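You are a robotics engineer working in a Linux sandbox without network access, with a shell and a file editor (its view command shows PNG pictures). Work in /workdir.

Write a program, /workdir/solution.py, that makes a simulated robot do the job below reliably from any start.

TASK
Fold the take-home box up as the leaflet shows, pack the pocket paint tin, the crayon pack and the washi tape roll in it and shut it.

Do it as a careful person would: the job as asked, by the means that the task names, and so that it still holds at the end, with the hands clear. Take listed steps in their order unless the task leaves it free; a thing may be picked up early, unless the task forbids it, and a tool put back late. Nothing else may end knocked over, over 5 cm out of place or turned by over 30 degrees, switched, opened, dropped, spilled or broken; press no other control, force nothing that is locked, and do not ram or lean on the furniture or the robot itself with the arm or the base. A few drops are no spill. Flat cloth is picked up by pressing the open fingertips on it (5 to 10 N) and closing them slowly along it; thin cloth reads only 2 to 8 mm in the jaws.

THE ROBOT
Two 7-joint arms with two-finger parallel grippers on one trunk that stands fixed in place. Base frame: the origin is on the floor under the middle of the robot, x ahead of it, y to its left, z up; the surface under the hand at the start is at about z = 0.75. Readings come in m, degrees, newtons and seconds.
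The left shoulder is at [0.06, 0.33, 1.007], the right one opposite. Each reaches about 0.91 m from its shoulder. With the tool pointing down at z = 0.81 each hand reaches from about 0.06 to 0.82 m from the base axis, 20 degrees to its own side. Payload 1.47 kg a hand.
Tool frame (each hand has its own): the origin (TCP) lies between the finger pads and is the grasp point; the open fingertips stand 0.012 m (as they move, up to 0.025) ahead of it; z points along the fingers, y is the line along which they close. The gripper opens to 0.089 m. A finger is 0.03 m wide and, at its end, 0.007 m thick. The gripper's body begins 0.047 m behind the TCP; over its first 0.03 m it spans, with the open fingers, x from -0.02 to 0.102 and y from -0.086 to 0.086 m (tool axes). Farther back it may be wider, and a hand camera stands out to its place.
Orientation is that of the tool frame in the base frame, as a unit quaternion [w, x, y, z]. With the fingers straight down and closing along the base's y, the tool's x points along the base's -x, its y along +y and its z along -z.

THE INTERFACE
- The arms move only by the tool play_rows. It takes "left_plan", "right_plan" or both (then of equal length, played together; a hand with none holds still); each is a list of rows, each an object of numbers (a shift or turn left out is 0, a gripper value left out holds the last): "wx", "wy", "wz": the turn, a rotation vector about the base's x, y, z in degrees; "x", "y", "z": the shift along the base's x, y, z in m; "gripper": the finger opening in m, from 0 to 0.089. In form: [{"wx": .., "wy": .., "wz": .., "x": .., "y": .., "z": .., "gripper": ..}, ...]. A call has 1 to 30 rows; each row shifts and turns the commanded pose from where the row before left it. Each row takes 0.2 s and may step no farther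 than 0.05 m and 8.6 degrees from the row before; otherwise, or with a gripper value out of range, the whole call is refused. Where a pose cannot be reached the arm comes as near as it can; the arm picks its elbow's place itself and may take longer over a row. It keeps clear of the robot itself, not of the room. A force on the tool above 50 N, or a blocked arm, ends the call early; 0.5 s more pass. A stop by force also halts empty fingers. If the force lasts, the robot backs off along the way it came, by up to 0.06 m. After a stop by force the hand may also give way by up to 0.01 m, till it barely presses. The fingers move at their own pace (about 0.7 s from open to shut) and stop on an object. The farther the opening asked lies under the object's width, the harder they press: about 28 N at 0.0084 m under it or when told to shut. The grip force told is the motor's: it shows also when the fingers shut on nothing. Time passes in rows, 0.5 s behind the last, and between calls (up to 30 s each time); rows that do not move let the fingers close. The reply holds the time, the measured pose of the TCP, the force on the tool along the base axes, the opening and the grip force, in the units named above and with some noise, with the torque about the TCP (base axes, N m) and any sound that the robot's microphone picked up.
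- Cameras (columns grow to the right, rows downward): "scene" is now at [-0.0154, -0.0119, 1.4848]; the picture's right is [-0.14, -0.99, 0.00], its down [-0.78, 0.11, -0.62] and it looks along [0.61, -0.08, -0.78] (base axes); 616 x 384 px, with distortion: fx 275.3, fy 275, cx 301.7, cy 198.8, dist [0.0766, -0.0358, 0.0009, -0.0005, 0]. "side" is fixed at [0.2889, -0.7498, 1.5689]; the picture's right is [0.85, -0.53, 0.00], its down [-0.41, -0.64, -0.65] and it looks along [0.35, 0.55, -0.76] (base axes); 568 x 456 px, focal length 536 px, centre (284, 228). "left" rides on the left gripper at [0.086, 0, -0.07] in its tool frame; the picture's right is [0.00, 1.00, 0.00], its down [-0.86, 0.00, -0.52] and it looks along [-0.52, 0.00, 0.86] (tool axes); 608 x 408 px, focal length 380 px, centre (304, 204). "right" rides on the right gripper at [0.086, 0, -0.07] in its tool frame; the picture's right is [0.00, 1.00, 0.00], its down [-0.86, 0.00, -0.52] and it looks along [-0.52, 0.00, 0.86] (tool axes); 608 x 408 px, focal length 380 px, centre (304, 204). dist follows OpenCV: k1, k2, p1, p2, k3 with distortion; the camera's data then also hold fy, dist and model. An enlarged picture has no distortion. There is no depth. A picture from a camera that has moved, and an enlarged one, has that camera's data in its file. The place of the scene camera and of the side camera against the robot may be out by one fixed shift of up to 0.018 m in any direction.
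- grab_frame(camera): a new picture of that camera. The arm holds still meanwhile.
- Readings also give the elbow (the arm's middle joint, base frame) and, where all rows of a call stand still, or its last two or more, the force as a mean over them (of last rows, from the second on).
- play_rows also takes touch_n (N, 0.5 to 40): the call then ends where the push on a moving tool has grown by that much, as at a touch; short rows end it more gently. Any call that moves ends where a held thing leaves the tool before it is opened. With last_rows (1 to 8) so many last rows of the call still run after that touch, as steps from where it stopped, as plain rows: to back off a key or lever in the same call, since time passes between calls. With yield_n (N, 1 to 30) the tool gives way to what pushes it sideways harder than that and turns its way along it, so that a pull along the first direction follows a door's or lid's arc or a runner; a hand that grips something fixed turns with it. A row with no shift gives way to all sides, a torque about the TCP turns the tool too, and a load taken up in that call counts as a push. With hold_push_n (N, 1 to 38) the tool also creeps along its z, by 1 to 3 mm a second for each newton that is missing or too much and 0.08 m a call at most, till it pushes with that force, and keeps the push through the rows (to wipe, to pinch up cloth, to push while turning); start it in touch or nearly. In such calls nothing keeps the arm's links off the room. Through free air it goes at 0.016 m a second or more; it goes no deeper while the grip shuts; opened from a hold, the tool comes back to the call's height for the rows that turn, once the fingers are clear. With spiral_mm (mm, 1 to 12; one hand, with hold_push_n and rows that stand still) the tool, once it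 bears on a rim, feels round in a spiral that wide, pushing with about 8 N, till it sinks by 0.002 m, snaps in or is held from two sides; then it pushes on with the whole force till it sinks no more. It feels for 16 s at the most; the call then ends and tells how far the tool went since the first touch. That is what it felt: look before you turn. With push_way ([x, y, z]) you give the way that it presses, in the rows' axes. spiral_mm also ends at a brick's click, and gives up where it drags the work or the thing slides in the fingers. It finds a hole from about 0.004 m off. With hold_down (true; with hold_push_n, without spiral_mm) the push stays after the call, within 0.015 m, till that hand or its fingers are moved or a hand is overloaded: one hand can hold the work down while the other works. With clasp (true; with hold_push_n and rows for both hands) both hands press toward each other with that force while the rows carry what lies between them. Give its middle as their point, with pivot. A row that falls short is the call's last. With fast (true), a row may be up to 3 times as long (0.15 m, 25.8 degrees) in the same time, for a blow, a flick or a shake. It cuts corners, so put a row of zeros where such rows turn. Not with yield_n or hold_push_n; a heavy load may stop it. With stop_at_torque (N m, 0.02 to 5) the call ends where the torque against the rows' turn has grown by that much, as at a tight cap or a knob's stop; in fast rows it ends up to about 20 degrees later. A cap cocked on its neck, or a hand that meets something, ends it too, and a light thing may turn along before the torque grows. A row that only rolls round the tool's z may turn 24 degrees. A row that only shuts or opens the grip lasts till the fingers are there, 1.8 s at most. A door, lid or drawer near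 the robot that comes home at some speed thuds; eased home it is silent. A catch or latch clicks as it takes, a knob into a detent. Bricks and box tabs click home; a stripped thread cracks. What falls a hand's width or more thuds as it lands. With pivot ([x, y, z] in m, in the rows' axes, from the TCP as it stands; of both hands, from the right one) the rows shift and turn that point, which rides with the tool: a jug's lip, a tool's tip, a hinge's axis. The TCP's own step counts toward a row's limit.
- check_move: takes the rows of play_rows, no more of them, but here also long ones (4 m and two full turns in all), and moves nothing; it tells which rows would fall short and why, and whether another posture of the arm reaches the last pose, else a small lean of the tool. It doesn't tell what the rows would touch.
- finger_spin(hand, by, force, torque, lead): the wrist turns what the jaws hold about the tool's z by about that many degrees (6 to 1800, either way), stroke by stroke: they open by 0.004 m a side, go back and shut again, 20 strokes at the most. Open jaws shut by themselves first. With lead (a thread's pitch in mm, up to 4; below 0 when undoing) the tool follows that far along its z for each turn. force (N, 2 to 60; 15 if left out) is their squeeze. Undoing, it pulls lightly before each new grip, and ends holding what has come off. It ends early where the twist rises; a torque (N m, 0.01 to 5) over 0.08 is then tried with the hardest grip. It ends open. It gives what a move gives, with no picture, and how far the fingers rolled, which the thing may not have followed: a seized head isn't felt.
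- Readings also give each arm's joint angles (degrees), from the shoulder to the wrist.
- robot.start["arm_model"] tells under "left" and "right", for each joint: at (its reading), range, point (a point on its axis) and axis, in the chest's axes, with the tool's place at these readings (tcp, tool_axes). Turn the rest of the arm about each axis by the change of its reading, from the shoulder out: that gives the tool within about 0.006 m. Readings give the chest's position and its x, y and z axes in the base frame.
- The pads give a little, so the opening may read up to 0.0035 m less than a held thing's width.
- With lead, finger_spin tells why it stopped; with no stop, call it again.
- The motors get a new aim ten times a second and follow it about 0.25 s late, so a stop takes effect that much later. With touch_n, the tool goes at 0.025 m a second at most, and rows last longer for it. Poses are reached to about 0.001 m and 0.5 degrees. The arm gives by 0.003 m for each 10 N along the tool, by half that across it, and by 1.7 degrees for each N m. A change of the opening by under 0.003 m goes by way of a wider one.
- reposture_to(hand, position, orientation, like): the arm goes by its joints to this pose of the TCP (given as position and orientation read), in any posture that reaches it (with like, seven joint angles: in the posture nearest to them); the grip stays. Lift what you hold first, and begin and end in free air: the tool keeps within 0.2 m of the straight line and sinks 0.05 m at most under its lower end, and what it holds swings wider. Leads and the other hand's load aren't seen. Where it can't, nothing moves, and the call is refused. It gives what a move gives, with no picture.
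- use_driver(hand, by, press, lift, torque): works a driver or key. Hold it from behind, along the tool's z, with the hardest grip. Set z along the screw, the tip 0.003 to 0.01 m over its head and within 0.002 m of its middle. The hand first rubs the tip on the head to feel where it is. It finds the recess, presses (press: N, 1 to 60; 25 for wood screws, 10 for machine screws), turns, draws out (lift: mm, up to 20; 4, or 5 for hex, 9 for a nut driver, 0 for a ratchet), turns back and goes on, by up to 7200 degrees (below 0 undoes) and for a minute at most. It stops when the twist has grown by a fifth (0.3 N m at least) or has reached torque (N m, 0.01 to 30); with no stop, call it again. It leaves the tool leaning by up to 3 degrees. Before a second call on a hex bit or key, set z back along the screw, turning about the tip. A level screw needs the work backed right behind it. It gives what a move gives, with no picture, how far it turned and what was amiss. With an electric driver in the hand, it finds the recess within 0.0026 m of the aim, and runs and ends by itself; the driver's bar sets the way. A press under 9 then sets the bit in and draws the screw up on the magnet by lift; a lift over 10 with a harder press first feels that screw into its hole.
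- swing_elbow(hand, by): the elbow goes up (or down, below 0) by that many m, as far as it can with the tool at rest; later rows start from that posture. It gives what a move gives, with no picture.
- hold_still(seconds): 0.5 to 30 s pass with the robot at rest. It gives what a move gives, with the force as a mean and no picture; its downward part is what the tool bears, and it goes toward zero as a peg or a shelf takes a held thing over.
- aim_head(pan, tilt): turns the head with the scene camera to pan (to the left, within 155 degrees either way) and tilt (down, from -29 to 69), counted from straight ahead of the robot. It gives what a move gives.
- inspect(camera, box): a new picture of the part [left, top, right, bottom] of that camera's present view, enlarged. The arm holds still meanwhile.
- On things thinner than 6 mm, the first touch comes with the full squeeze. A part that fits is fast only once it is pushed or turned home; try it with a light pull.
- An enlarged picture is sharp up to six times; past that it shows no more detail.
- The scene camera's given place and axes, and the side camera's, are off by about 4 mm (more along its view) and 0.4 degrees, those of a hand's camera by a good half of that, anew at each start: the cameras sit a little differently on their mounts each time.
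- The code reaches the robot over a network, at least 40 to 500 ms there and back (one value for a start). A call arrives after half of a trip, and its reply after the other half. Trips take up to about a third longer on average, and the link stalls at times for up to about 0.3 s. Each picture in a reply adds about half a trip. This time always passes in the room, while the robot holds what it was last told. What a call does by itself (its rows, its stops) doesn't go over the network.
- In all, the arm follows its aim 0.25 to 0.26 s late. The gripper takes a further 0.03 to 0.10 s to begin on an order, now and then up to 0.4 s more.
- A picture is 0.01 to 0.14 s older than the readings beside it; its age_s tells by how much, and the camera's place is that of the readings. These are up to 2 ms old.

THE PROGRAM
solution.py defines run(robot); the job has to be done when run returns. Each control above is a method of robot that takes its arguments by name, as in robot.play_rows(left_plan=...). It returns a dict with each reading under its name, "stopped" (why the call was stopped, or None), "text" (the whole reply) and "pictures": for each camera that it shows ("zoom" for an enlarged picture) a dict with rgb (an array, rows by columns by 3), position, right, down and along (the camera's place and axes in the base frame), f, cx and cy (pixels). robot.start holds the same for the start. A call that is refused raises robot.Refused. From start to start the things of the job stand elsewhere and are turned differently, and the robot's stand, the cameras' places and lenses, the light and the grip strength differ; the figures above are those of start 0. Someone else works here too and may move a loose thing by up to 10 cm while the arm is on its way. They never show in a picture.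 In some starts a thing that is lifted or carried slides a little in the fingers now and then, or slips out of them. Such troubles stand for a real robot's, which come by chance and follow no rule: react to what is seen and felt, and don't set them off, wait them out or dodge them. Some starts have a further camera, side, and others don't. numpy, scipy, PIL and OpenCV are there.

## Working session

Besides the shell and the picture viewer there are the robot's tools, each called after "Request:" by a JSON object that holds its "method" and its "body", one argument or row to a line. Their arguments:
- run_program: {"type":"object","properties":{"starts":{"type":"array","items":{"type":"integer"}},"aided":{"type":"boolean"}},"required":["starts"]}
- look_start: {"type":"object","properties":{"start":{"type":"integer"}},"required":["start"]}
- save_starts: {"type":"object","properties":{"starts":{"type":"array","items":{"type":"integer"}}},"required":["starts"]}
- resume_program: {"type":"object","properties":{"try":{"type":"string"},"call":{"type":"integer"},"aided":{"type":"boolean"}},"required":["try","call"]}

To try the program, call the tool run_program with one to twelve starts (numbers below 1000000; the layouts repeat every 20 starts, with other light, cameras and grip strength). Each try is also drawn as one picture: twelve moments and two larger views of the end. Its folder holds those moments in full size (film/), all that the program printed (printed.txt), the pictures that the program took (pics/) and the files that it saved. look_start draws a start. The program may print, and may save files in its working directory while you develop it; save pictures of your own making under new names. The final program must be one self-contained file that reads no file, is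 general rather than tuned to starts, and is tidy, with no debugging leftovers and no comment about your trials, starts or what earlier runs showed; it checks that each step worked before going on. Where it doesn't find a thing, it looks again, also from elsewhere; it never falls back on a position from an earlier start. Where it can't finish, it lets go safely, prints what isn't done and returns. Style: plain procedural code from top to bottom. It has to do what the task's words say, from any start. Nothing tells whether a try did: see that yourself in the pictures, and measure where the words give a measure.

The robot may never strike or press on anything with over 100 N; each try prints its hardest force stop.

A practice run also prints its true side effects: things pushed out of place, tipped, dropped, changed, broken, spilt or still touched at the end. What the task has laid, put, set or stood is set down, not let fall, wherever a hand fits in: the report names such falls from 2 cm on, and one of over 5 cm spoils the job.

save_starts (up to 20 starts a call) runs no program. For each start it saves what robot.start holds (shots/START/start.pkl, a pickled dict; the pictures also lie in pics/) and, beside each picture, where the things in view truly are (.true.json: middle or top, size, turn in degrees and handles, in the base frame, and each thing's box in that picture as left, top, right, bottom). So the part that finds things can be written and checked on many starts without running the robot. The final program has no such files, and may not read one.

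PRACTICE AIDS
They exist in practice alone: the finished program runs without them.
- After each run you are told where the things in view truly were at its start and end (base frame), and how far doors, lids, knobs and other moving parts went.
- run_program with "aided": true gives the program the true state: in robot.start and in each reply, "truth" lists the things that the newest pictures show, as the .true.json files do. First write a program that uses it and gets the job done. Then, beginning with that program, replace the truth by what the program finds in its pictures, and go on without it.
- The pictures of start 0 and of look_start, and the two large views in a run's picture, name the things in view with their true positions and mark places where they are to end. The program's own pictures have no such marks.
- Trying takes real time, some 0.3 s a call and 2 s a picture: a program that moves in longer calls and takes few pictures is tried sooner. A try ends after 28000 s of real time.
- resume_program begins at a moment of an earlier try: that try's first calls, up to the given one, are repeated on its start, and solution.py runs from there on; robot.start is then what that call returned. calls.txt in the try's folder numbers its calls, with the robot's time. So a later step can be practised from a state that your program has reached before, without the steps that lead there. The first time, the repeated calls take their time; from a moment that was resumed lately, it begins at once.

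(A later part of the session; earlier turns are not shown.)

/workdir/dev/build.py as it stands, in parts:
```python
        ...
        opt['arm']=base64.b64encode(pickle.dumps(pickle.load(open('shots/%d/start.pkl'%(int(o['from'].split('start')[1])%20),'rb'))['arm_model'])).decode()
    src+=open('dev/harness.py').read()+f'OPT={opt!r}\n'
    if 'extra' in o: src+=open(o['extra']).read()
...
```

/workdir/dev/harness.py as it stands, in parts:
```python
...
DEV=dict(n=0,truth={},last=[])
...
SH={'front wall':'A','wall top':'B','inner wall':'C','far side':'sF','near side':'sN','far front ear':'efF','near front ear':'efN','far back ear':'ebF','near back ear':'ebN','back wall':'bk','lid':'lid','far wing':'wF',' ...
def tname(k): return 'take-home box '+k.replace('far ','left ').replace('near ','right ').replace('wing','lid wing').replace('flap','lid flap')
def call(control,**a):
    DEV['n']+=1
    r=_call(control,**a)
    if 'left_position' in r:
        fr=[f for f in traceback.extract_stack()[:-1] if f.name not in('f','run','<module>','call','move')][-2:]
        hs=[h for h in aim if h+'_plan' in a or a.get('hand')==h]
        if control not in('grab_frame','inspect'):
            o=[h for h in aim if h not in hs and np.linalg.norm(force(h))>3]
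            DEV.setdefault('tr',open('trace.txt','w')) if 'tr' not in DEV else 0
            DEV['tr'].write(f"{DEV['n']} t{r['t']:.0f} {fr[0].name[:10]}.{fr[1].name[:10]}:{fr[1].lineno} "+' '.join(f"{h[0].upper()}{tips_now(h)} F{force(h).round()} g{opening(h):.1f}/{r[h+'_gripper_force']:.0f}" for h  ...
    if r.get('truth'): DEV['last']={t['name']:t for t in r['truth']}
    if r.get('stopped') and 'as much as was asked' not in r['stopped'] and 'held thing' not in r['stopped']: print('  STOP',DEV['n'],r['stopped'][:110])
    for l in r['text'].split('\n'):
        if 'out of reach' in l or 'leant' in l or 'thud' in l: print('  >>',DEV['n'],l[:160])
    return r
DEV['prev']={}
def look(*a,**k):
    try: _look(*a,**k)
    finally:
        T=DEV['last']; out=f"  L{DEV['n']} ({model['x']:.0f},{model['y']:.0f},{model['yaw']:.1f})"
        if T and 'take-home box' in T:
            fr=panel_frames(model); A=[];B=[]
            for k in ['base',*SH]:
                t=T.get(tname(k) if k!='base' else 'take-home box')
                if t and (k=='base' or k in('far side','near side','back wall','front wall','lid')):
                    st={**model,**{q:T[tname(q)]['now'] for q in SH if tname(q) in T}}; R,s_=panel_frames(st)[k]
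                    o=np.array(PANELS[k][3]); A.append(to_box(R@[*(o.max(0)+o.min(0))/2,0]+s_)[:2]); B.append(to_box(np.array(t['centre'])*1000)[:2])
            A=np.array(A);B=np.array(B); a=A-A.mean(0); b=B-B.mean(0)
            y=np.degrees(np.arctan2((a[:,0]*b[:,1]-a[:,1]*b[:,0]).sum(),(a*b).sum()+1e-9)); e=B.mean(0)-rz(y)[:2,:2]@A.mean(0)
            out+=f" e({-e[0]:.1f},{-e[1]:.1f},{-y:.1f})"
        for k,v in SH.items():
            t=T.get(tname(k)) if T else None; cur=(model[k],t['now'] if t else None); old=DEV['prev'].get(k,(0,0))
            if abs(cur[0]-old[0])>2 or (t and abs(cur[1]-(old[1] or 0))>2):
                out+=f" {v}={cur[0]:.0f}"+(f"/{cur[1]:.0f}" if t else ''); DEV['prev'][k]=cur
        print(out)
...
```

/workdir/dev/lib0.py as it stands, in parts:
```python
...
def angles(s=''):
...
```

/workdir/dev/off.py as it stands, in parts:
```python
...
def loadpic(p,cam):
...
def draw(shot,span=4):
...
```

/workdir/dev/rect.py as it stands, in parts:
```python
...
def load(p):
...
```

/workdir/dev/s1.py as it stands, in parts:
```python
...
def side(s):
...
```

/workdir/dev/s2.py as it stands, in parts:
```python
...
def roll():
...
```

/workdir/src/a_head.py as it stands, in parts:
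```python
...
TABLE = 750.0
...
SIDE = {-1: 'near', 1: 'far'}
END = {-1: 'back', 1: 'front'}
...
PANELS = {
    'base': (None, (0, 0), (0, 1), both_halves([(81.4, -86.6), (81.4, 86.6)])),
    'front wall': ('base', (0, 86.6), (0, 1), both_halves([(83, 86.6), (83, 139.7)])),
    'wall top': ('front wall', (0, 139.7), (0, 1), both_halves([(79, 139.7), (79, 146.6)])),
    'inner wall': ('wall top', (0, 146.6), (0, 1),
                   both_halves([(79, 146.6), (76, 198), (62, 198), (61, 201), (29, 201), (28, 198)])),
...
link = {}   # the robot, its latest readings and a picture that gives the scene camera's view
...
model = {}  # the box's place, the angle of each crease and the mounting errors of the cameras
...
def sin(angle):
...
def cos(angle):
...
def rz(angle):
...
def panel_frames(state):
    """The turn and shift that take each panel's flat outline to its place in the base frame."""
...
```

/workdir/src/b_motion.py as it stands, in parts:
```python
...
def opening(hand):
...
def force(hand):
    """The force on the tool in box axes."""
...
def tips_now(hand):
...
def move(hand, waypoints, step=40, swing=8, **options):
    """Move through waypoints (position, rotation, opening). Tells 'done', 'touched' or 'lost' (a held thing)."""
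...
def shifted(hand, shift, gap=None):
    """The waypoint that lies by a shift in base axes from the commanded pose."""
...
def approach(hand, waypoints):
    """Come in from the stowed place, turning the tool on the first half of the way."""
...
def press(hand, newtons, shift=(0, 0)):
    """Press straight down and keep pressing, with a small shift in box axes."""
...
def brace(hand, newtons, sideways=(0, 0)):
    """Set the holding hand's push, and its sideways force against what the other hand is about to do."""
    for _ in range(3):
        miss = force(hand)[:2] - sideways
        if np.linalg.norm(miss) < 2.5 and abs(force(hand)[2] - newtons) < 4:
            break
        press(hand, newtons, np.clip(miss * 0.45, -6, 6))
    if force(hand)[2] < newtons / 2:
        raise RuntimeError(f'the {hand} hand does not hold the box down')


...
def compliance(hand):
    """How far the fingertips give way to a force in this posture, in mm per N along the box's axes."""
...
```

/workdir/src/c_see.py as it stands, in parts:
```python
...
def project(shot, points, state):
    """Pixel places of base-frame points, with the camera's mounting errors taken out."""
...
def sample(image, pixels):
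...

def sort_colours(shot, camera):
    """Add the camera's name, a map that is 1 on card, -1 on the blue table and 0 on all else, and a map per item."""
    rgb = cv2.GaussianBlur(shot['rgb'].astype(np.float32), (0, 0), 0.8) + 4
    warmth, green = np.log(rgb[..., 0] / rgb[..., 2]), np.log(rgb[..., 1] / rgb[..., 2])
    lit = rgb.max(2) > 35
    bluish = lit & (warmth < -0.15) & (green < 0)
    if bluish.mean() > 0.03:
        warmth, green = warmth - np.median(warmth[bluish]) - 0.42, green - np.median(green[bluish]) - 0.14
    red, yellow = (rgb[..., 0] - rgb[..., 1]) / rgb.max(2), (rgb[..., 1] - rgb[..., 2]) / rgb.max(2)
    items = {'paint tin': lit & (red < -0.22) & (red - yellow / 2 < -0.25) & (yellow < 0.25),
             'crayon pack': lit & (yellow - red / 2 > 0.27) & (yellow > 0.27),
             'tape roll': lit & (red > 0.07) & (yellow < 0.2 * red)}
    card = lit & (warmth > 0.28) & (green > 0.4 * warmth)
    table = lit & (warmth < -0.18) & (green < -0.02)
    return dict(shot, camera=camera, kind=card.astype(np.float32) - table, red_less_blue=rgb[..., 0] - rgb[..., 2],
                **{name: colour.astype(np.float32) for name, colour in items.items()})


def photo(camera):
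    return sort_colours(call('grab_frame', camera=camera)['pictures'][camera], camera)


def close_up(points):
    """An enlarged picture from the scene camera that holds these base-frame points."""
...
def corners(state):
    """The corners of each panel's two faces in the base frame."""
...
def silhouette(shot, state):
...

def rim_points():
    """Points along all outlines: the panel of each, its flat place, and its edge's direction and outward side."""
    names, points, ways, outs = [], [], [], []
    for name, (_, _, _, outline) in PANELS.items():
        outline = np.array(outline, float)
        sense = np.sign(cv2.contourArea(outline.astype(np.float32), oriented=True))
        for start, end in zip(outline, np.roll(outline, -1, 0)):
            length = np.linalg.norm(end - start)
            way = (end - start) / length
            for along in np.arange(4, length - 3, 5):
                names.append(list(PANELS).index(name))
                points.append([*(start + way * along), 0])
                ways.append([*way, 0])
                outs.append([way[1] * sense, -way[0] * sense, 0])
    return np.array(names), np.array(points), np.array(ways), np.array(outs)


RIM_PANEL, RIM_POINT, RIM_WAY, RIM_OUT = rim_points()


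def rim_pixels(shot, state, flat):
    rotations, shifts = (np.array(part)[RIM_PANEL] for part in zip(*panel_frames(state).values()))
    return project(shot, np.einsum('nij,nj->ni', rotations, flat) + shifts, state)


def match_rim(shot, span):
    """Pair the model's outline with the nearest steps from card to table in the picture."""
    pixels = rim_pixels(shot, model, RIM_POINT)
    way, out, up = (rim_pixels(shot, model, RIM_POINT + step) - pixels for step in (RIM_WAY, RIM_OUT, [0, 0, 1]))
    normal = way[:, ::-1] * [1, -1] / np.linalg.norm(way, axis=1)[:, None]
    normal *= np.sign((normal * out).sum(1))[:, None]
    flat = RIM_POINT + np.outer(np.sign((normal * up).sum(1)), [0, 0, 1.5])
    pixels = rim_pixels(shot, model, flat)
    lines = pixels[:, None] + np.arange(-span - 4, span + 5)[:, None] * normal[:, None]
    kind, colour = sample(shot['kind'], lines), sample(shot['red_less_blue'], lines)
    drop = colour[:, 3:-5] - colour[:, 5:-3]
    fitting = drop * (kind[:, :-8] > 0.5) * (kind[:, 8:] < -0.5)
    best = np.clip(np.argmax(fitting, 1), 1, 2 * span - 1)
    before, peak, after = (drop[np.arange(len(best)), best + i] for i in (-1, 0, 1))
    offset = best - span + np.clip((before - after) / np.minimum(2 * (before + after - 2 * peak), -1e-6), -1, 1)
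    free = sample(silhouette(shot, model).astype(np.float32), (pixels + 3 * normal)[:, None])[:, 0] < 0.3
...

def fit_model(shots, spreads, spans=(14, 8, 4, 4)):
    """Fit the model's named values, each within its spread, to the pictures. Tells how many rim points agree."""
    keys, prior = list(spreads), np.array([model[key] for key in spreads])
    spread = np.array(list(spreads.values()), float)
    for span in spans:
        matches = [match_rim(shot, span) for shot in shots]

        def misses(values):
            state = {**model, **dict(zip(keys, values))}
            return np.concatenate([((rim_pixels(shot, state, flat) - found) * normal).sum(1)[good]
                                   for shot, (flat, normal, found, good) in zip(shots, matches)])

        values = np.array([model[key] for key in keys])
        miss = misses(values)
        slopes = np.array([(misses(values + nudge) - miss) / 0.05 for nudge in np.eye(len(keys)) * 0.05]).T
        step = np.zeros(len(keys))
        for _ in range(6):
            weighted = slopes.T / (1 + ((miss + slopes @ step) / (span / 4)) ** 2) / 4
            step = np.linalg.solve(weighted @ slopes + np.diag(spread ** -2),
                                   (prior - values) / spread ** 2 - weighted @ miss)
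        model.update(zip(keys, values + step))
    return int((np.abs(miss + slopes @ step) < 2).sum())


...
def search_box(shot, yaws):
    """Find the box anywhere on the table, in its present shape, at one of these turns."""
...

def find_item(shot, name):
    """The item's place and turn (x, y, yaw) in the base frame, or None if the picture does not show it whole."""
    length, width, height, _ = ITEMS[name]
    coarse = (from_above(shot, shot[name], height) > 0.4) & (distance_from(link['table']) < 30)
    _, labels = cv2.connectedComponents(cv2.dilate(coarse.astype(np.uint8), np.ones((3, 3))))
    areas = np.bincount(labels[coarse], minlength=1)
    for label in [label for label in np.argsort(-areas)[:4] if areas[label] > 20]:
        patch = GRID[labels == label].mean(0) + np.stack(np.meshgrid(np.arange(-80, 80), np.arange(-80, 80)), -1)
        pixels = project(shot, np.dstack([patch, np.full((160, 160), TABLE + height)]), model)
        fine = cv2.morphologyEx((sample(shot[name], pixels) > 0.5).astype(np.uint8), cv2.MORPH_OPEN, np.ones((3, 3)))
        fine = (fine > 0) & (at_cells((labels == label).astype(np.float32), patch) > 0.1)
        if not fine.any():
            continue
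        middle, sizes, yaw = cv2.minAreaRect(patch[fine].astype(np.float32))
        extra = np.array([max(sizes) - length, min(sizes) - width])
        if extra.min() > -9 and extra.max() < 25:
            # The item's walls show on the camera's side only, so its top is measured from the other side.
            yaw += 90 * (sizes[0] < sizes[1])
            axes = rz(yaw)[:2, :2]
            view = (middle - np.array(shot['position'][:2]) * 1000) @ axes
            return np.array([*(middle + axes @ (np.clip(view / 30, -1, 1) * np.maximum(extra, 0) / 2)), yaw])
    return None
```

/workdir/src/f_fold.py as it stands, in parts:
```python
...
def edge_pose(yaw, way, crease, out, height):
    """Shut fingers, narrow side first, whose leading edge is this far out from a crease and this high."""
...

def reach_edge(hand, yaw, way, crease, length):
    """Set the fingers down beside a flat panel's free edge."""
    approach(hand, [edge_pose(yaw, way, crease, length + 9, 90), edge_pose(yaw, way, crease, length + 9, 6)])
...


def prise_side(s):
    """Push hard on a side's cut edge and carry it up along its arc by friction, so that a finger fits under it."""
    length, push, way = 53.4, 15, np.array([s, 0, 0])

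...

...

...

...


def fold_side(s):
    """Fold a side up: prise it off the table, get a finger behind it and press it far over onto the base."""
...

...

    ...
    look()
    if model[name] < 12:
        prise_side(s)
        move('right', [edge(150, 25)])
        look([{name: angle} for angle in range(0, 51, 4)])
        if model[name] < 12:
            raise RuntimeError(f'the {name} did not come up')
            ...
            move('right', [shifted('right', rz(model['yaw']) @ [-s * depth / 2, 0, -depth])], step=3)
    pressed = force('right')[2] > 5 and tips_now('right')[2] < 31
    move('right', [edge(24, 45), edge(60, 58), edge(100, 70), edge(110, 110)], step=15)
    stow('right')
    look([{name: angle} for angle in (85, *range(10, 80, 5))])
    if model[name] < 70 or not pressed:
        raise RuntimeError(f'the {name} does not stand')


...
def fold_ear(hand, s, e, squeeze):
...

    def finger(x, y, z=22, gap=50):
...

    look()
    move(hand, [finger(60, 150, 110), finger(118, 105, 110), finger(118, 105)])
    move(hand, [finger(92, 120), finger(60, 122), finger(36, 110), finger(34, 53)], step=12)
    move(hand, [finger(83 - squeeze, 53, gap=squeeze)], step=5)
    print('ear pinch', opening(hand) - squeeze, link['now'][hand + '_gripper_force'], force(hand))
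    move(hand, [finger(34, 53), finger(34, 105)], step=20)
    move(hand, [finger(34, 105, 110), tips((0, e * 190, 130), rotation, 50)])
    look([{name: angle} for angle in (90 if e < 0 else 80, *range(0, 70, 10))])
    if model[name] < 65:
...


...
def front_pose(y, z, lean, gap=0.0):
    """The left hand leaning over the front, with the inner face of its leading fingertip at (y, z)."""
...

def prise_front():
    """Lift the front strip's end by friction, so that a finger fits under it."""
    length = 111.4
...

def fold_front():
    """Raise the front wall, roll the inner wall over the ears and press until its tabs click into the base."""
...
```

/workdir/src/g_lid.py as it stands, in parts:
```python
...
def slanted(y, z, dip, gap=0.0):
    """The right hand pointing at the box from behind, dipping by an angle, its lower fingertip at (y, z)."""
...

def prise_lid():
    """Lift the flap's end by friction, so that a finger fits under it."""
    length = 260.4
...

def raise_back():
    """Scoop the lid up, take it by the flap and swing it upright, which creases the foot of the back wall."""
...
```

View /workdir/pics/m.png

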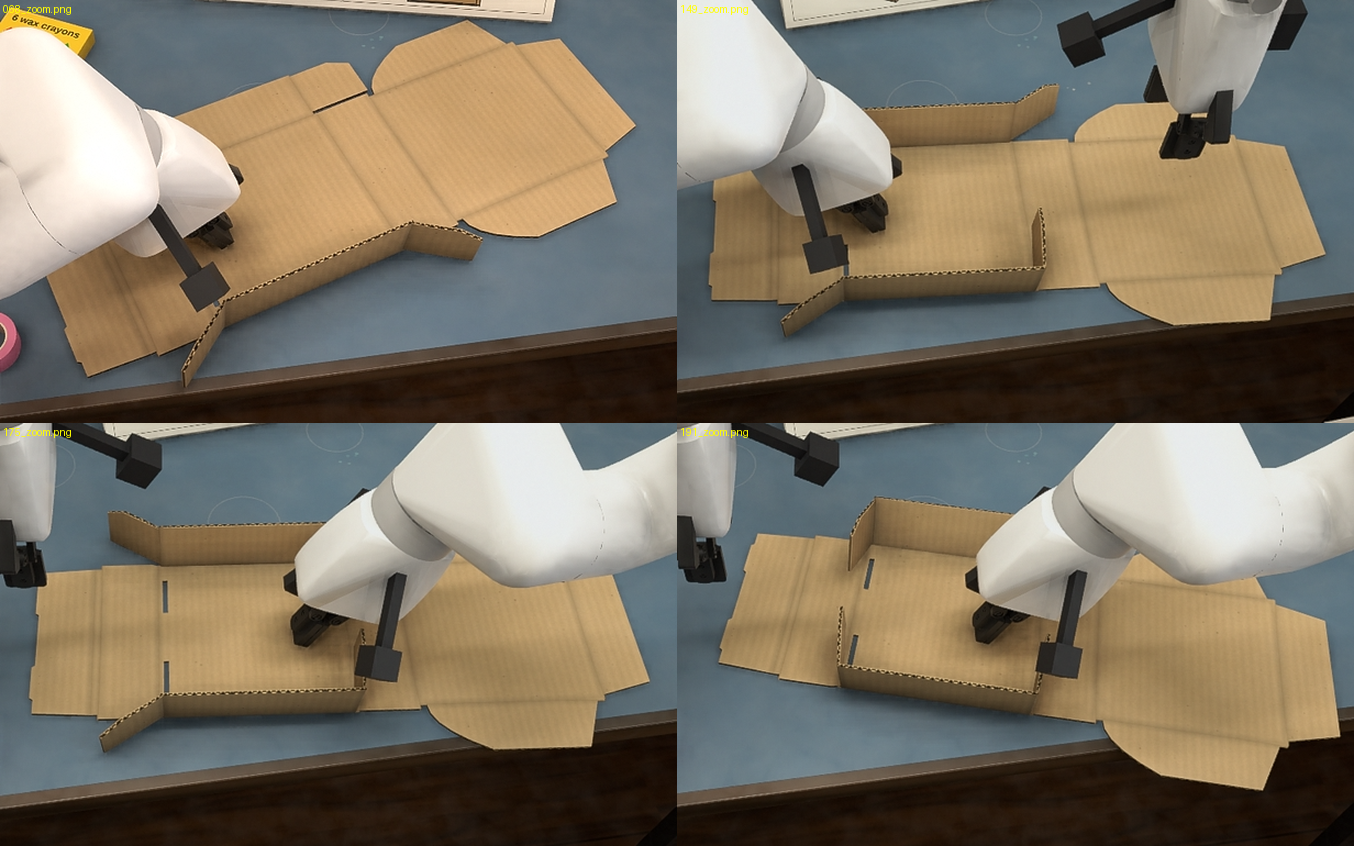

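```bash
cd /workdir; cat > dev/o8.py <<'E'
exec(open('dev/off.py').read())
ims=[]
for f in sys.argv[1:]:
    rgb=np.array(Image.open(f).convert('RGB')); L=rgb[...,:2].astype(np.float32).mean(2)
    cl=cv2.morphologyEx(L,cv2.MORPH_CLOSE,np.ones((5,5))); op=cv2.morphologyEx(L,cv2.MORPH_OPEN,np.ones((5,5)))
    warm=cv2.GaussianBlur(rgb[...,0].astype(np.float32)-rgb[...,2],(0,0),1.5)>10
    cut=cv2.GaussianBlur((cl-op)/(cl+20)*warm,(0,0),1.2)
    ims.append(np.clip(cut*500,0,255).astype(np.uint8))
Image.fromarray(np.vstack([np.hstack(ims[:2]),np.hstack(ims[2:])])).save('pics/m.png')
E
python dev/o8.py runs/055_start12/pics/068_zoom.png runs/055_start7/pics/{149,191}_zoom.png $(ls runs/055_start17/pics/*zoom.png | tail -1); ls -l --time-style=full-iso runs/055_start7 | awk '{print $7,$9}'
```

```text
 
00:00:00.000000000 calls.txt
01:14:42.912981543 film
00:00:00.000000000 film.png
01:14:07.307960243 pics
01:14:27.169327915 printed.txt
01:07:58.063226180 solution.py
01:07:59.197912218 state0_0.pkl
01:08:34.074675538 state1_25.pkl
01:09:02.469311282 state2_45.pkl
01:10:13.600993637 state3_70.pkl
01:10:41.758545613 state4_87.pkl
01:11:43.248137770 state5_113.pkl
01:12:45.705568793 state6_134.pkl
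01:14:27.169327915 state6_170.pkl
01:14:27.165050355 trace.txt
```

View /workdir/pics/m.png

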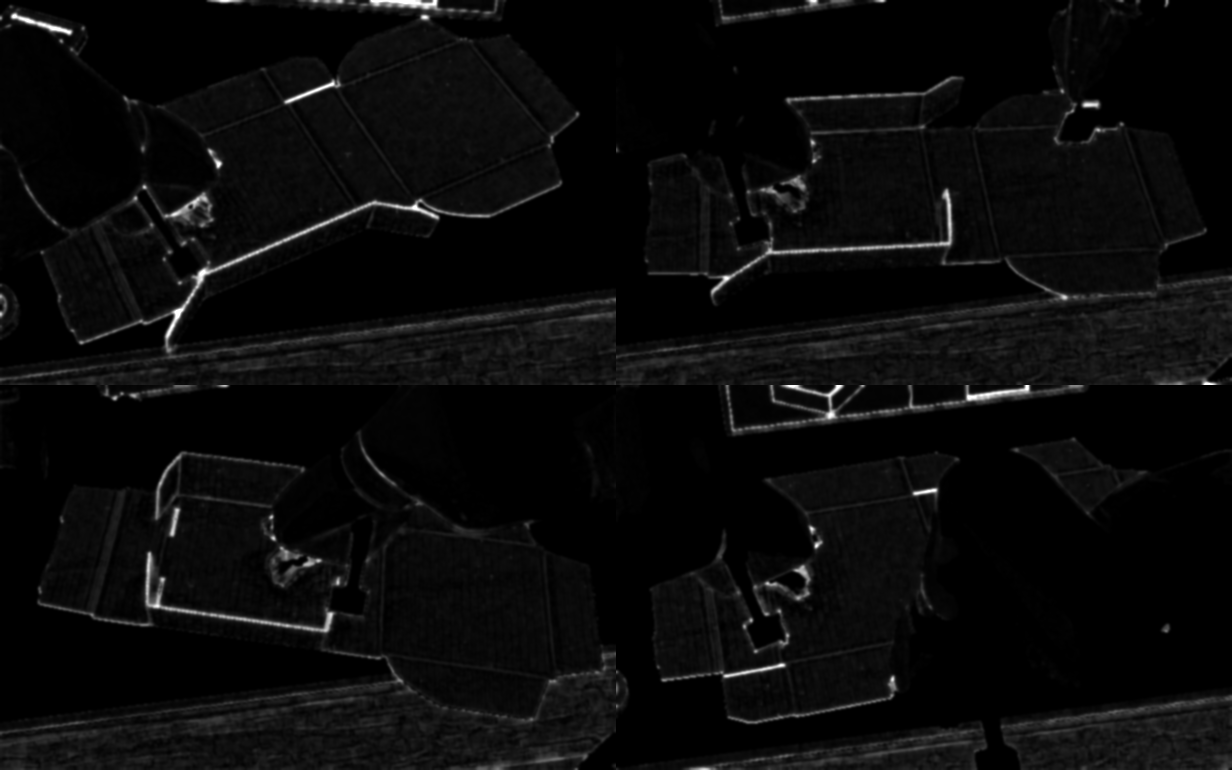

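```bash
cd /workdir; python - <<'E'
p='src/c_see.py'; s=open(p).read()
def rep(a,b):
    global s
    assert s.count(a)==1,(a,s.count(a)); s=s.replace(a,b)
a=s.index('def sort_colours'); b=s.index('def photo')
s=s[:a]+'''def sort_colours(shot, camera):
    """Add maps to a picture: 'kind' is 1 on card and -1 on the blue table, 'cut' is high on corrugated edges."""
    rgb = cv2.GaussianBlur(shot['rgb'].astype(np.float32), (0, 0), 0.8) + 4
    warmth, green = np.log(rgb[..., 0] / rgb[..., 2]), np.log(rgb[..., 1] / rgb[..., 2])
    lit = rgb.max(2) > 35
    bluish = lit & (warmth < -0.15) & (green < 0)
    if bluish.mean() > 0.03:
        warmth, green = warmth - np.median(warmth[bluish]) - 0.42, green - np.median(green[bluish]) - 0.14
    card = lit & (warmth > 0.28) & (green > 0.4 * warmth)
    table = lit & (warmth < -0.18) & (green < -0.02)
    grey = shot['rgb'][..., :2].astype(np.float32).mean(2)
    bright, dark = (cv2.morphologyEx(grey, way, np.ones((5, 5))) for way in (cv2.MORPH_CLOSE, cv2.MORPH_OPEN))
    cut = cv2.GaussianBlur((bright - dark) / (bright + 20) * (rgb[..., 0] - rgb[..., 2] > 10), (0, 0), 1.2)
    red, yellow = (rgb[..., 0] - rgb[..., 1]) / rgb.max(2), (rgb[..., 1] - rgb[..., 2]) / rgb.max(2)
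    items = {'paint tin': (red < -0.22) & (red - yellow / 2 < -0.25) & (yellow < 0.25),
             'crayon pack': (yellow - red / 2 > 0.27) & (yellow > 0.27),
             'tape roll': (red > 0.07) & (yellow < 0.2 * red)}
    return dict(shot, camera=camera, kind=card.astype(np.float32) - table, red_less_blue=rgb[..., 0] - rgb[..., 2],
                cut=cut, **{name: (lit & colour).astype(np.float32) for name, colour in items.items()})


'''+s[b:]
a=s.index('def rim_points'); b=s.index('def fit_model')
s=s[:a]+'''def rim_points():
    """Points along all cut edges: the panel of each, its flat place, and its edge's direction and outward side."""
    outlines = [np.array(outline, np.float32) for _, _, _, outline in PANELS.values()]
    rim = []
    for number, outline in enumerate(outlines):
        sense = np.sign(cv2.contourArea(outline, oriented=True))
        for start, end in zip(outline, np.roll(outline, -1, 0)):
            length = np.linalg.norm(end - start)
            way = (end - start) / length
            out = np.array([way[1], -way[0]]) * sense
            for point in start + np.outer(np.arange(4, length - 3, 5), way):
                if all(cv2.pointPolygonTest(other, tuple(map(float, point + out)), False) < 0 for other in outlines):
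                    rim.append((number, [*point, 0], [*way, 0], [*out, 0]))
    return (np.array(part) for part in zip(*rim))


RIM_PANEL, RIM_POINT, RIM_WAY, RIM_OUT = rim_points()


def rim_places(state, flat):
    rotations, shifts = (np.array(part)[RIM_PANEL] for part in zip(*panel_frames(state).values()))
    return np.einsum('nij,nj->ni', rotations, flat) + shifts


def rim_pixels(shot, state, flat):
    return project(shot, rim_places(state, flat), state)


def facing(shot, state):
    """Which rim points lie on a cut face that is turned to the camera and that no panel hides."""
    eye, points = np.array(shot['position']) * 1000, rim_places(state, RIM_POINT)
    outward = rim_places(state, RIM_POINT + RIM_OUT) - points
    seen = (outward * (eye - points)).sum(1) > 0.55 * np.linalg.norm(eye - points, axis=1)
    for name, (rotation, shift) in panel_frames(state).items():
        start, end = (points + outward - shift) @ rotation, (eye - shift) @ rotation
        share = start[:, 2:] / (start[:, 2:] - end[2])
        hit = (start + share * (end - start))[:, :2]
        within = (hit > np.min(PANELS[name][3], 0)) & (hit < np.max(PANELS[name][3], 0)) & (share > 0) & (share < 1)
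        seen &= ~within.all(1)
    return seen


def likeness(shot, state):
    """How well the box in this state explains the picture's card and cut edges."""
    pixels = rim_pixels(shot, state, RIM_POINT)[facing(shot, state), None]
    score = (silhouette(shot, state) * shot['kind']).sum()
    if len(pixels):
        cut = sample(cv2.dilate(shot['cut'], np.ones((5, 5))), pixels)
        score += 700 * ((np.minimum(cut, 0.35) - 0.15) * (sample(shot['kind'], pixels) > 0)).sum()
    return score


def peaks(profiles, wanted):
    """For each row, how far its highest wanted value lies from the middle, and that value."""
    rows, heights = np.arange(len(profiles)), profiles * wanted
    best = np.clip(np.argmax(heights, 1), 1, profiles.shape[1] - 2)
    before, peak, after = (profiles[rows, best + i] for i in (-1, 0, 1))
    fine = np.clip((before - after) / np.minimum(2 * (before + after - 2 * peak), -1e-6), -1, 1)
    return best + fine - profiles.shape[1] // 2, heights.max(1)


def match_rim(shot, span):
    """Pair the model's rim with steps from card to table, or with cut edges where card lies before card."""
    pixels = rim_pixels(shot, model, RIM_POINT)
    way, out, up = (rim_pixels(shot, model, RIM_POINT + step) - pixels for step in (RIM_WAY, RIM_OUT, [0, 0, 1]))
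    normal = way[:, ::-1] * [1, -1] / np.linalg.norm(way, axis=1)[:, None]
    normal *= np.where((normal * out).sum(1) < 0, -1, 1)[:, None]
    flat = RIM_POINT + np.outer(np.sign((normal * up).sum(1)), [0, 0, 1.5])
    beyond = rim_pixels(shot, model, flat) + 3 * normal
    outer = sample(silhouette(shot, model).astype(np.float32), beyond[:, None])[:, 0] < 0.3
    flat[~outer, 2] = 0
    pixels = rim_pixels(shot, model, flat)
    lines = pixels[:, None] + np.arange(-span - 4, span + 5)[:, None] * normal[:, None]
    kind, colour, cut = (sample(shot[name], lines) for name in ('kind', 'red_less_blue', 'cut'))
    step_at, step = peaks(colour[:, 3:-5] - colour[:, 5:-3], (kind[:, :-8] > 0.5) * (kind[:, 8:] < -0.5))
    ridge_at, ridge = peaks(cut[:, 4:-4], (kind[:, :-8] > 0.5) * (kind[:, 8:] > 0.5))
    raised = rim_places(model, RIM_POINT)[:, 2] > TABLE + 10
    good = np.where(outer, step > 8, facing(shot, model) & raised & (ridge > 0.18))
    return flat, normal, pixels + np.where(outer, step_at, ridge_at)[:, None] * normal, good


'''+s[b:]
a=s.index('def look('); b=s.index('def find_item')
s=s[:a]+'''def fit_box(shot, guesses):
    """Fit the box to a picture, from the likeliest of these guesses at crease angles. Tells whether they agree."""
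    for _ in range(2):
        model.update(max(guesses, key=lambda guess: likeness(shot, {**model, **guess})))
        spreads = {name: 4.0 if abs(model[name]) > 1 else 0.1 for name in PANELS if name != 'base'}
        agreeing = fit_model([shot], {'x': 6, 'y': 6, 'yaw': 2, **spreads}, (14, 8, 4))
    return agreeing >= 30 and (shot['kind'][silhouette(shot, model) > 0] < 0).mean() < 0.06


def look(guesses=({},)):
    """Measure the box again, and search the table for it if it is not where it was."""
    for _ in range(2):
        if fit_box(close_up(np.vstack([polygon for guess in guesses for polygon in corners({**model, **guess})])),
                   guesses):
            return
        search_box(photo('scene'), model['yaw'] + np.arange(-30, 31, 3))
    raise RuntimeError('the box does not look as it should')


'''+s[b:]
open(p,'w').write(s)
p='dev/harness.py'; s=open(p).read()
rep("def look(*a,**k):","""_fit_box=fit_box
def fit_box(shot,guesses):
    T=DEV['last']
    pickle.dump(dict(shot={k:v for k,v in shot.items() if k in('rgb','position','right','down','along','f','fy','cx','cy','dist','camera')},model=dict(model),guesses=list(guesses),step=DEV.get('step'),truth={k:T[tname(k)]['now'] for k in SH if T and tname(k) in T}),open(f"look{DEV['n']:04d}.pkl",'wb'))
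    return _fit_box(shot,guesses)
def look(*a,**k):""")
rep("print('  STOP',DEV['n'],r['stopped'][:110])","print('  STOP',DEV['n'],r['stopped'][:110]); open('stops.txt','a').write(f\"{DEV['n']} {a}\\n{r['text']}\\n\")")
open(p,'w').write(s)
E
cat > dev/o9.py <<'E'
exec(open('dev/off.py').read())
def go(run,st,pic,pre,guesses):
    model.update(pickle.load(open(f'runs/{run}/{st}.pkl','rb'))['model']); model.update(pre); sh=loadpic(f'runs/{run}/pics/{pic}_zoom','scene'); t0=time.time()
    print(fit_box(sh,guesses),{k:round(v) for k,v in model.items() if isinstance(k,str) and abs(v)>1},round(time.time()-t0,2)); return draw(sh)
a=go('055_start12','state2_29','068',{},[{'near side':a,'near front ear':-33,'near back ear':-33} for a in range(10,120,5)])
b=go('055_start7','state6_134','191',{'near front ear':82},[{'far front ear':a} for a in range(-40,120,5)])
c=go('055_start7','state5_113','149',{},[{'near back ear':a} for a in range(-40,120,5)])
d=go('055_start7','state6_134','175',{},[{'near front ear':a} for a in range(-40,120,5)])
Image.fromarray(np.vstack([np.hstack([a,b]),np.hstack([c,d])])).save('pics/m.png')
E
python dev/o9.py
```

```text
True {'near side': 82, 'near back ear': -35, 'near front ear': -35, 'x': 459, 'y': -80, 'yaw': 18} 0.33
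True {'near side': 78, 'near back ear': 88, 'near front ear': 83, 'far side': 71, 'far back ear': 89, 'far front ear': 78, 'x': 447, 'y': -136, 'yaw': -18} 0.39
True {'near side': 80, 'near back ear': 85, 'far side': 85, 'x': 441, 'y': -121, 'yaw': -5} 0.29
True {'near side': 80, 'near back ear': 89, 'near front ear': -31, 'far side': 85, 'far back ear': 89, 'x': 439, 'y': -122, 'yaw': -6} 0.28
```

View /workdir/pics/m.png

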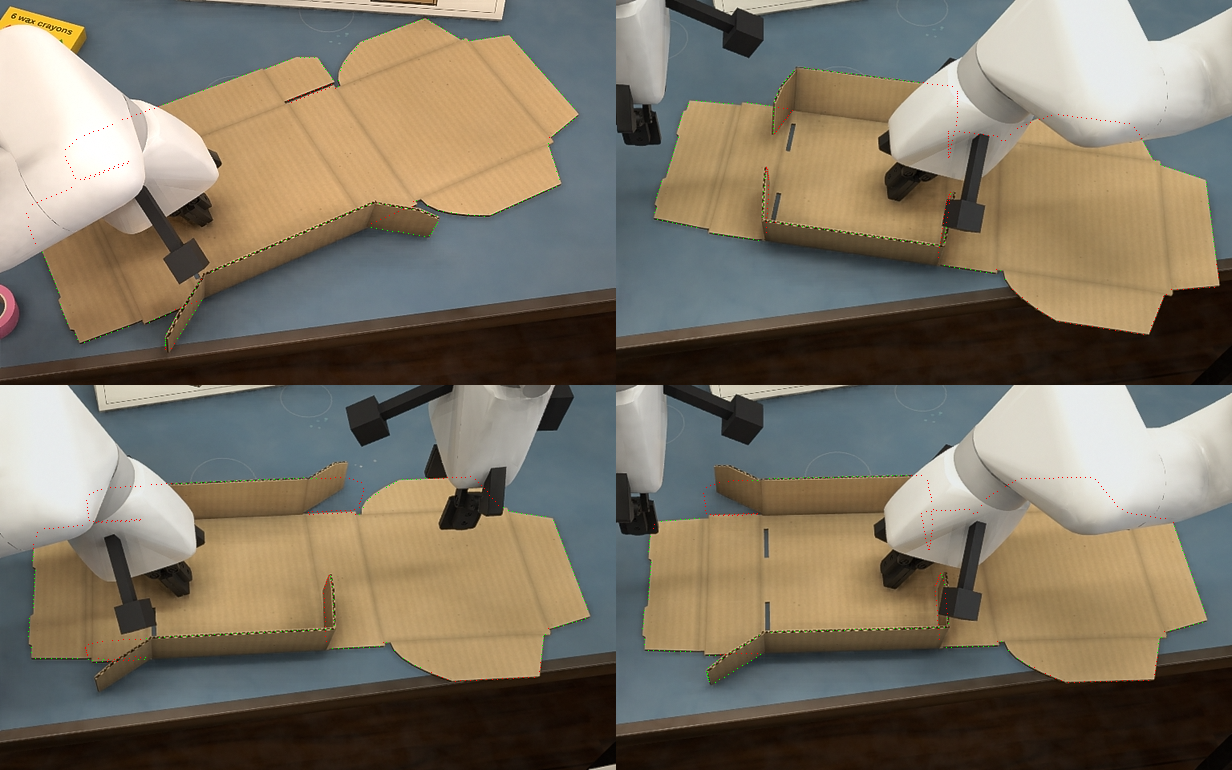

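```bash
cd /workdir; grep -n "L+9\|L-6\|L-4" dev/s[2-7].py | cut -c1-260 | head -12; grep -h "^edge\|^lift\|^arc\|^push\|^pre" runs/0[23][0-9]_start17/printed.txt | grep -v "side'" | cut -c1-150 | tail -22
```

```text
dev/s2.py:18:    def P(a): r=L-6-9*a/45; return E(r*cd(a),r*sd(a)+0.3)
dev/s2.py:19:    path(h,[E(L+9,90)+(0.0,),E(L+9,10)]); play(h,[row()]*2); path(h,[E(L+9,0.3),P(0)],step=0.004)
dev/s2.py:22:    path(h,[E(L+9,60)],step=0.02)
dev/s3.py:22:    path(h,[E(L+9,90)+(0.0,),E(L+9,10)]); play(h,[row()]*2); path(h,[E(L+9,0.3),P(0)],step=0.004); rp(h)
dev/s5.py:8:    def P(a): r=L-4.5-3*a/30; return E(r*cd(a),r*sd(a)+0.3)
dev/s5.py:9:    path(h,[E(L+9,90)+(0.0,),E(L+9,10)]); play(h,[row()]*2); path(h,[E(L+9,0.3),P(0)],step=0.004); rp(h)
pre tip [-146.2   -1.3    1.4] F [-0.1 -0.1  0.4] other [0.2 0.4 2.8]  {} [0.431, -0.09, 0.751] -176.0 0
edge l [134.1   0. ] F[-7.1  2.6  2.5] r [7.  3.1] F[ 6.   2.2 27.8]  {} [0.426, -0.091, 0.751] -176.0 0
pre l [134.   0.] F[-17.8   1.9   2.3] r [7.  3.1] F[ 6.3  1.5 27.5]  {} [0.426, -0.091, 0.751] -176.0 0
edge -0.4 [-6.8  0.3  3. ]
edge 0.3 [3.9 0.7 2.2]
edge -0.3 [-0.6  6.4  7.6]
edge -0.6 [ 0.2  0.2 -0.1]
edge -0.7 [6.9 0.9 0.5]
edge 0.3 [-0.  -6.1  2. ]
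edge -0.3 [-8.4 -0.3  5.5]
```

```bash
cd /workdir; sed -n 14,24p dev/s2.py | cut -c1-220; sed -n 4,13p dev/s5.py | cut -c1-220; for d in runs/02[6-9]_start17 runs/03[0-9]_start17; do grep -H -m3 "^ *left tip\|^ *right tip" $d/printed.txt | cut -c6-140; done | head -24
```

```text
    look(); boxframe()
    bias('right',24,(0,-3))
    R0=rz(90)@DOWN; u=np.array([0,1.]); at=(0,86.6); L=111.4
    def E(r,z): return edgepose(R0,u,at,r,z)
    def P(a): r=L-6-9*a/45; return E(r*cd(a),r*sd(a)+0.3)
    path(h,[E(L+9,90)+(0.0,),E(L+9,10)]); play(h,[row()]*2); path(h,[E(L+9,0.3),P(0)],step=0.004)
    path(h,[P(a) for a in (2,4,6,10,15)],step=0.003)
    path(h,[P(a) for a in (20,25,30,35,40,45,50,55)],step=0.006); sh(h,'55')
    path(h,[E(L+9,60)],step=0.02)
    sh(h,'released')
    path(h,[Q(215,50,35),Q(205,8,35)])
def back():
    h='right'
    R0=rz(-90)@DOWN; u=np.array([0,-1.]); at=(0,-86.6); L=260.4
    def E(r,z): return edgepose(R0,u,at,r,z)
    def P(a): r=L-4.5-3*a/30; return E(r*cd(a),r*sd(a)+0.3)
    path(h,[E(L+9,90)+(0.0,),E(L+9,10)]); play(h,[row()]*2); path(h,[E(L+9,0.3),P(0)],step=0.004); rp(h)
    path(h,[P(a) for a in (1,2,4,6)],step=0.003)
    path(h,[P(a) for a in (10,15,20,25,30,35)],step=0.008); sl(h,'35')
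    path(h,[E(L+25,130)],step=0.02); sl(h,'released')
    spin(h,-90)
033_start17/printed.txt: left tip [-35.5  83.   19.3] z [ 0.34 -0.   -0.94] F [ 1.5  0.2 -1.2] g 0.0091 2.0
033_start17/printed.txt: left tip [-35.4  83.1  19.3] z [ 0.34 -0.   -0.94] F [ 1.2 -0.9 -1.4] g 0.0091 2.5
033_start17/printed.txt: left tip [-35.3  83.4  19.2] z [ 0.34 -0.   -0.94] F [ 1.7  0.  -0.8] g 0.0091 2.7
037_start17/printed.txt: right tip [  -0.2 -363.     2.7] z [-0.   -0.05 -1.  ] F [  0.5 -12.6   0.4] g 0.0 15.6
```

```bash
cd /workdir; python - <<'E'
p='src/f_fold.py'; s=open(p).read()
def rep(a,b):
    global s
    assert s.count(a)==1,(a,s.count(a)); s=s.replace(a,b)
def cut(a,b,new=''):
    global s
    i=s.index(a); j=s.index(b,i); s=s[:i]+new+s[j:]
cut('def reach_edge','def fold_side','''def prise(hand, yaw, way, crease, length, push, angles, curl=0.0):
    """Push hard on a flat panel's cut edge and carry it up by friction, so that a finger will fit under it.

    The edge follows its arc through the angles; a strip of several panels curls by some mm per degree."""
    outward, up = np.array([*way, 0]), np.array([0, 0, 1])

    def edge(out, height):
        return edge_pose(yaw, way, crease, out, height)

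    def load(angle):
        bend = 200 / length * min(1, angle / 14)
        return outward * (push * cos(angle) + bend * sin(angle)) + up * (push * sin(angle) - bend * cos(angle))

    approach(hand, [edge(length + 9, 90), edge(length + 9, 6)])
    move(hand, [edge(length + 9, -1), edge(length - 4, -1)], step=4)
    give = compliance(hand)
    for _ in range(5):
        miss = load(0) + 3 * up - force(hand)
        if abs(miss @ outward) < 1.5 and abs(miss[2]) < 2:
            break
        move(hand, [shifted(hand, rz(model['yaw']) @ np.clip(-give @ miss, -4, 4))], step=2)
    if force(hand) @ outward < push / 2:
        raise RuntimeError('the edge was not felt')
    shifts = [(length - curl * angle) * (outward * cos(angle) + up * sin(angle)) - length * outward
              - give @ (load(angle) - load(0) - 3 * up * min(1, angle / 10)) for angle in angles]
    move(hand, [shifted(hand, rz(model['yaw']) @ shift) for shift in shifts], step=10)
    move(hand, [edge(length + 12, length * sin(angles[-1]) * 0.8)], step=15)


''')
rep("        prise_side(s)\n","        prise('right', 0, (s, 0), (s * 81.4, 35), 53.4, 15, range(3, 46, 3))\n")
rep("look([{name: angle} for angle in range(0, 51, 4)])\n        if model[name] < 12:","look([{name: angle} for angle in range(0, 51, 4)])\n        if model[name] < 9:")
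rep("    if model[name] < 12:\n","    if model[name] < 9:\n")
rep("""look([{name: angle} for angle in (85, *range(10, 80, 5))])
    if model[name] < 70 or not pressed:""","""look([{name: angle, **{f'{SIDE[s]} {end} ear': min(0, 1.8 * (66 - angle)) for end in END.values()}}
          for angle in range(10, 96, 5)])
    if model[name] < 74:""")
rep("    pressed = force('right')[2] > 5 and tips_now('right')[2] < 31\n","")
rep("""    move(hand, [finger(60, 150, 110), finger(118, 105, 110), finger(118, 105)])
    move(hand, [finger(92, 120), finger(60, 122),""","""    move(hand, [finger(80, 150, 110, 10), finger(140, 105, 110, 10), finger(140, 105, gap=10)])
    move(hand, [finger(112, 115, gap=20), finger(90, 122, gap=35), finger(60, 122),""")
rep("    print('ear pinch', opening(hand) - squeeze, link['now'][hand + '_gripper_force'], force(hand))\n","")
rep("for angle in (90 if e < 0 else 80, *range(0, 70, 10))])","for angle in range(-40, 116, 5)])")
cut('def prise_front','def fold_front')
rep("    prise_front()\n","    prise('left', 90, (0, 1), (0, 86.6), 111.4, 12, (2, 4, 6, 8, 10, 12, *range(15, 56, 3)), curl=0.2)\n    move('left', [front_pose(215, 50, 35)], step=20)\n")
open(p,'w').write(s)
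p='src/g_lid.py'; s=open(p).read()
cut('def prise_lid','def raise_back')
rep("        prise_lid()\n","        prise('right', -90, (0, -1), (0, -86.6), 260.4, 12, (*range(1, 7), *range(8, 36, 2)), curl=0.1)\n        move('right', [slanted(-420, 110, 45, 75)], step=20)\n")
open(p,'w').write(s)
p='src/b_motion.py'; s=open(p).read()
rep("""        press(hand, newtons, np.clip(miss * 0.45, -6, 6))
""","""        if press(hand, newtons, np.clip(miss * 0.45, -6, 6))['stopped']:
            press(hand, newtons - 4)
            break
""")
open(p,'w').write(s)
E
python dev/build.py dev retries=0
```

```text
(no output)
```

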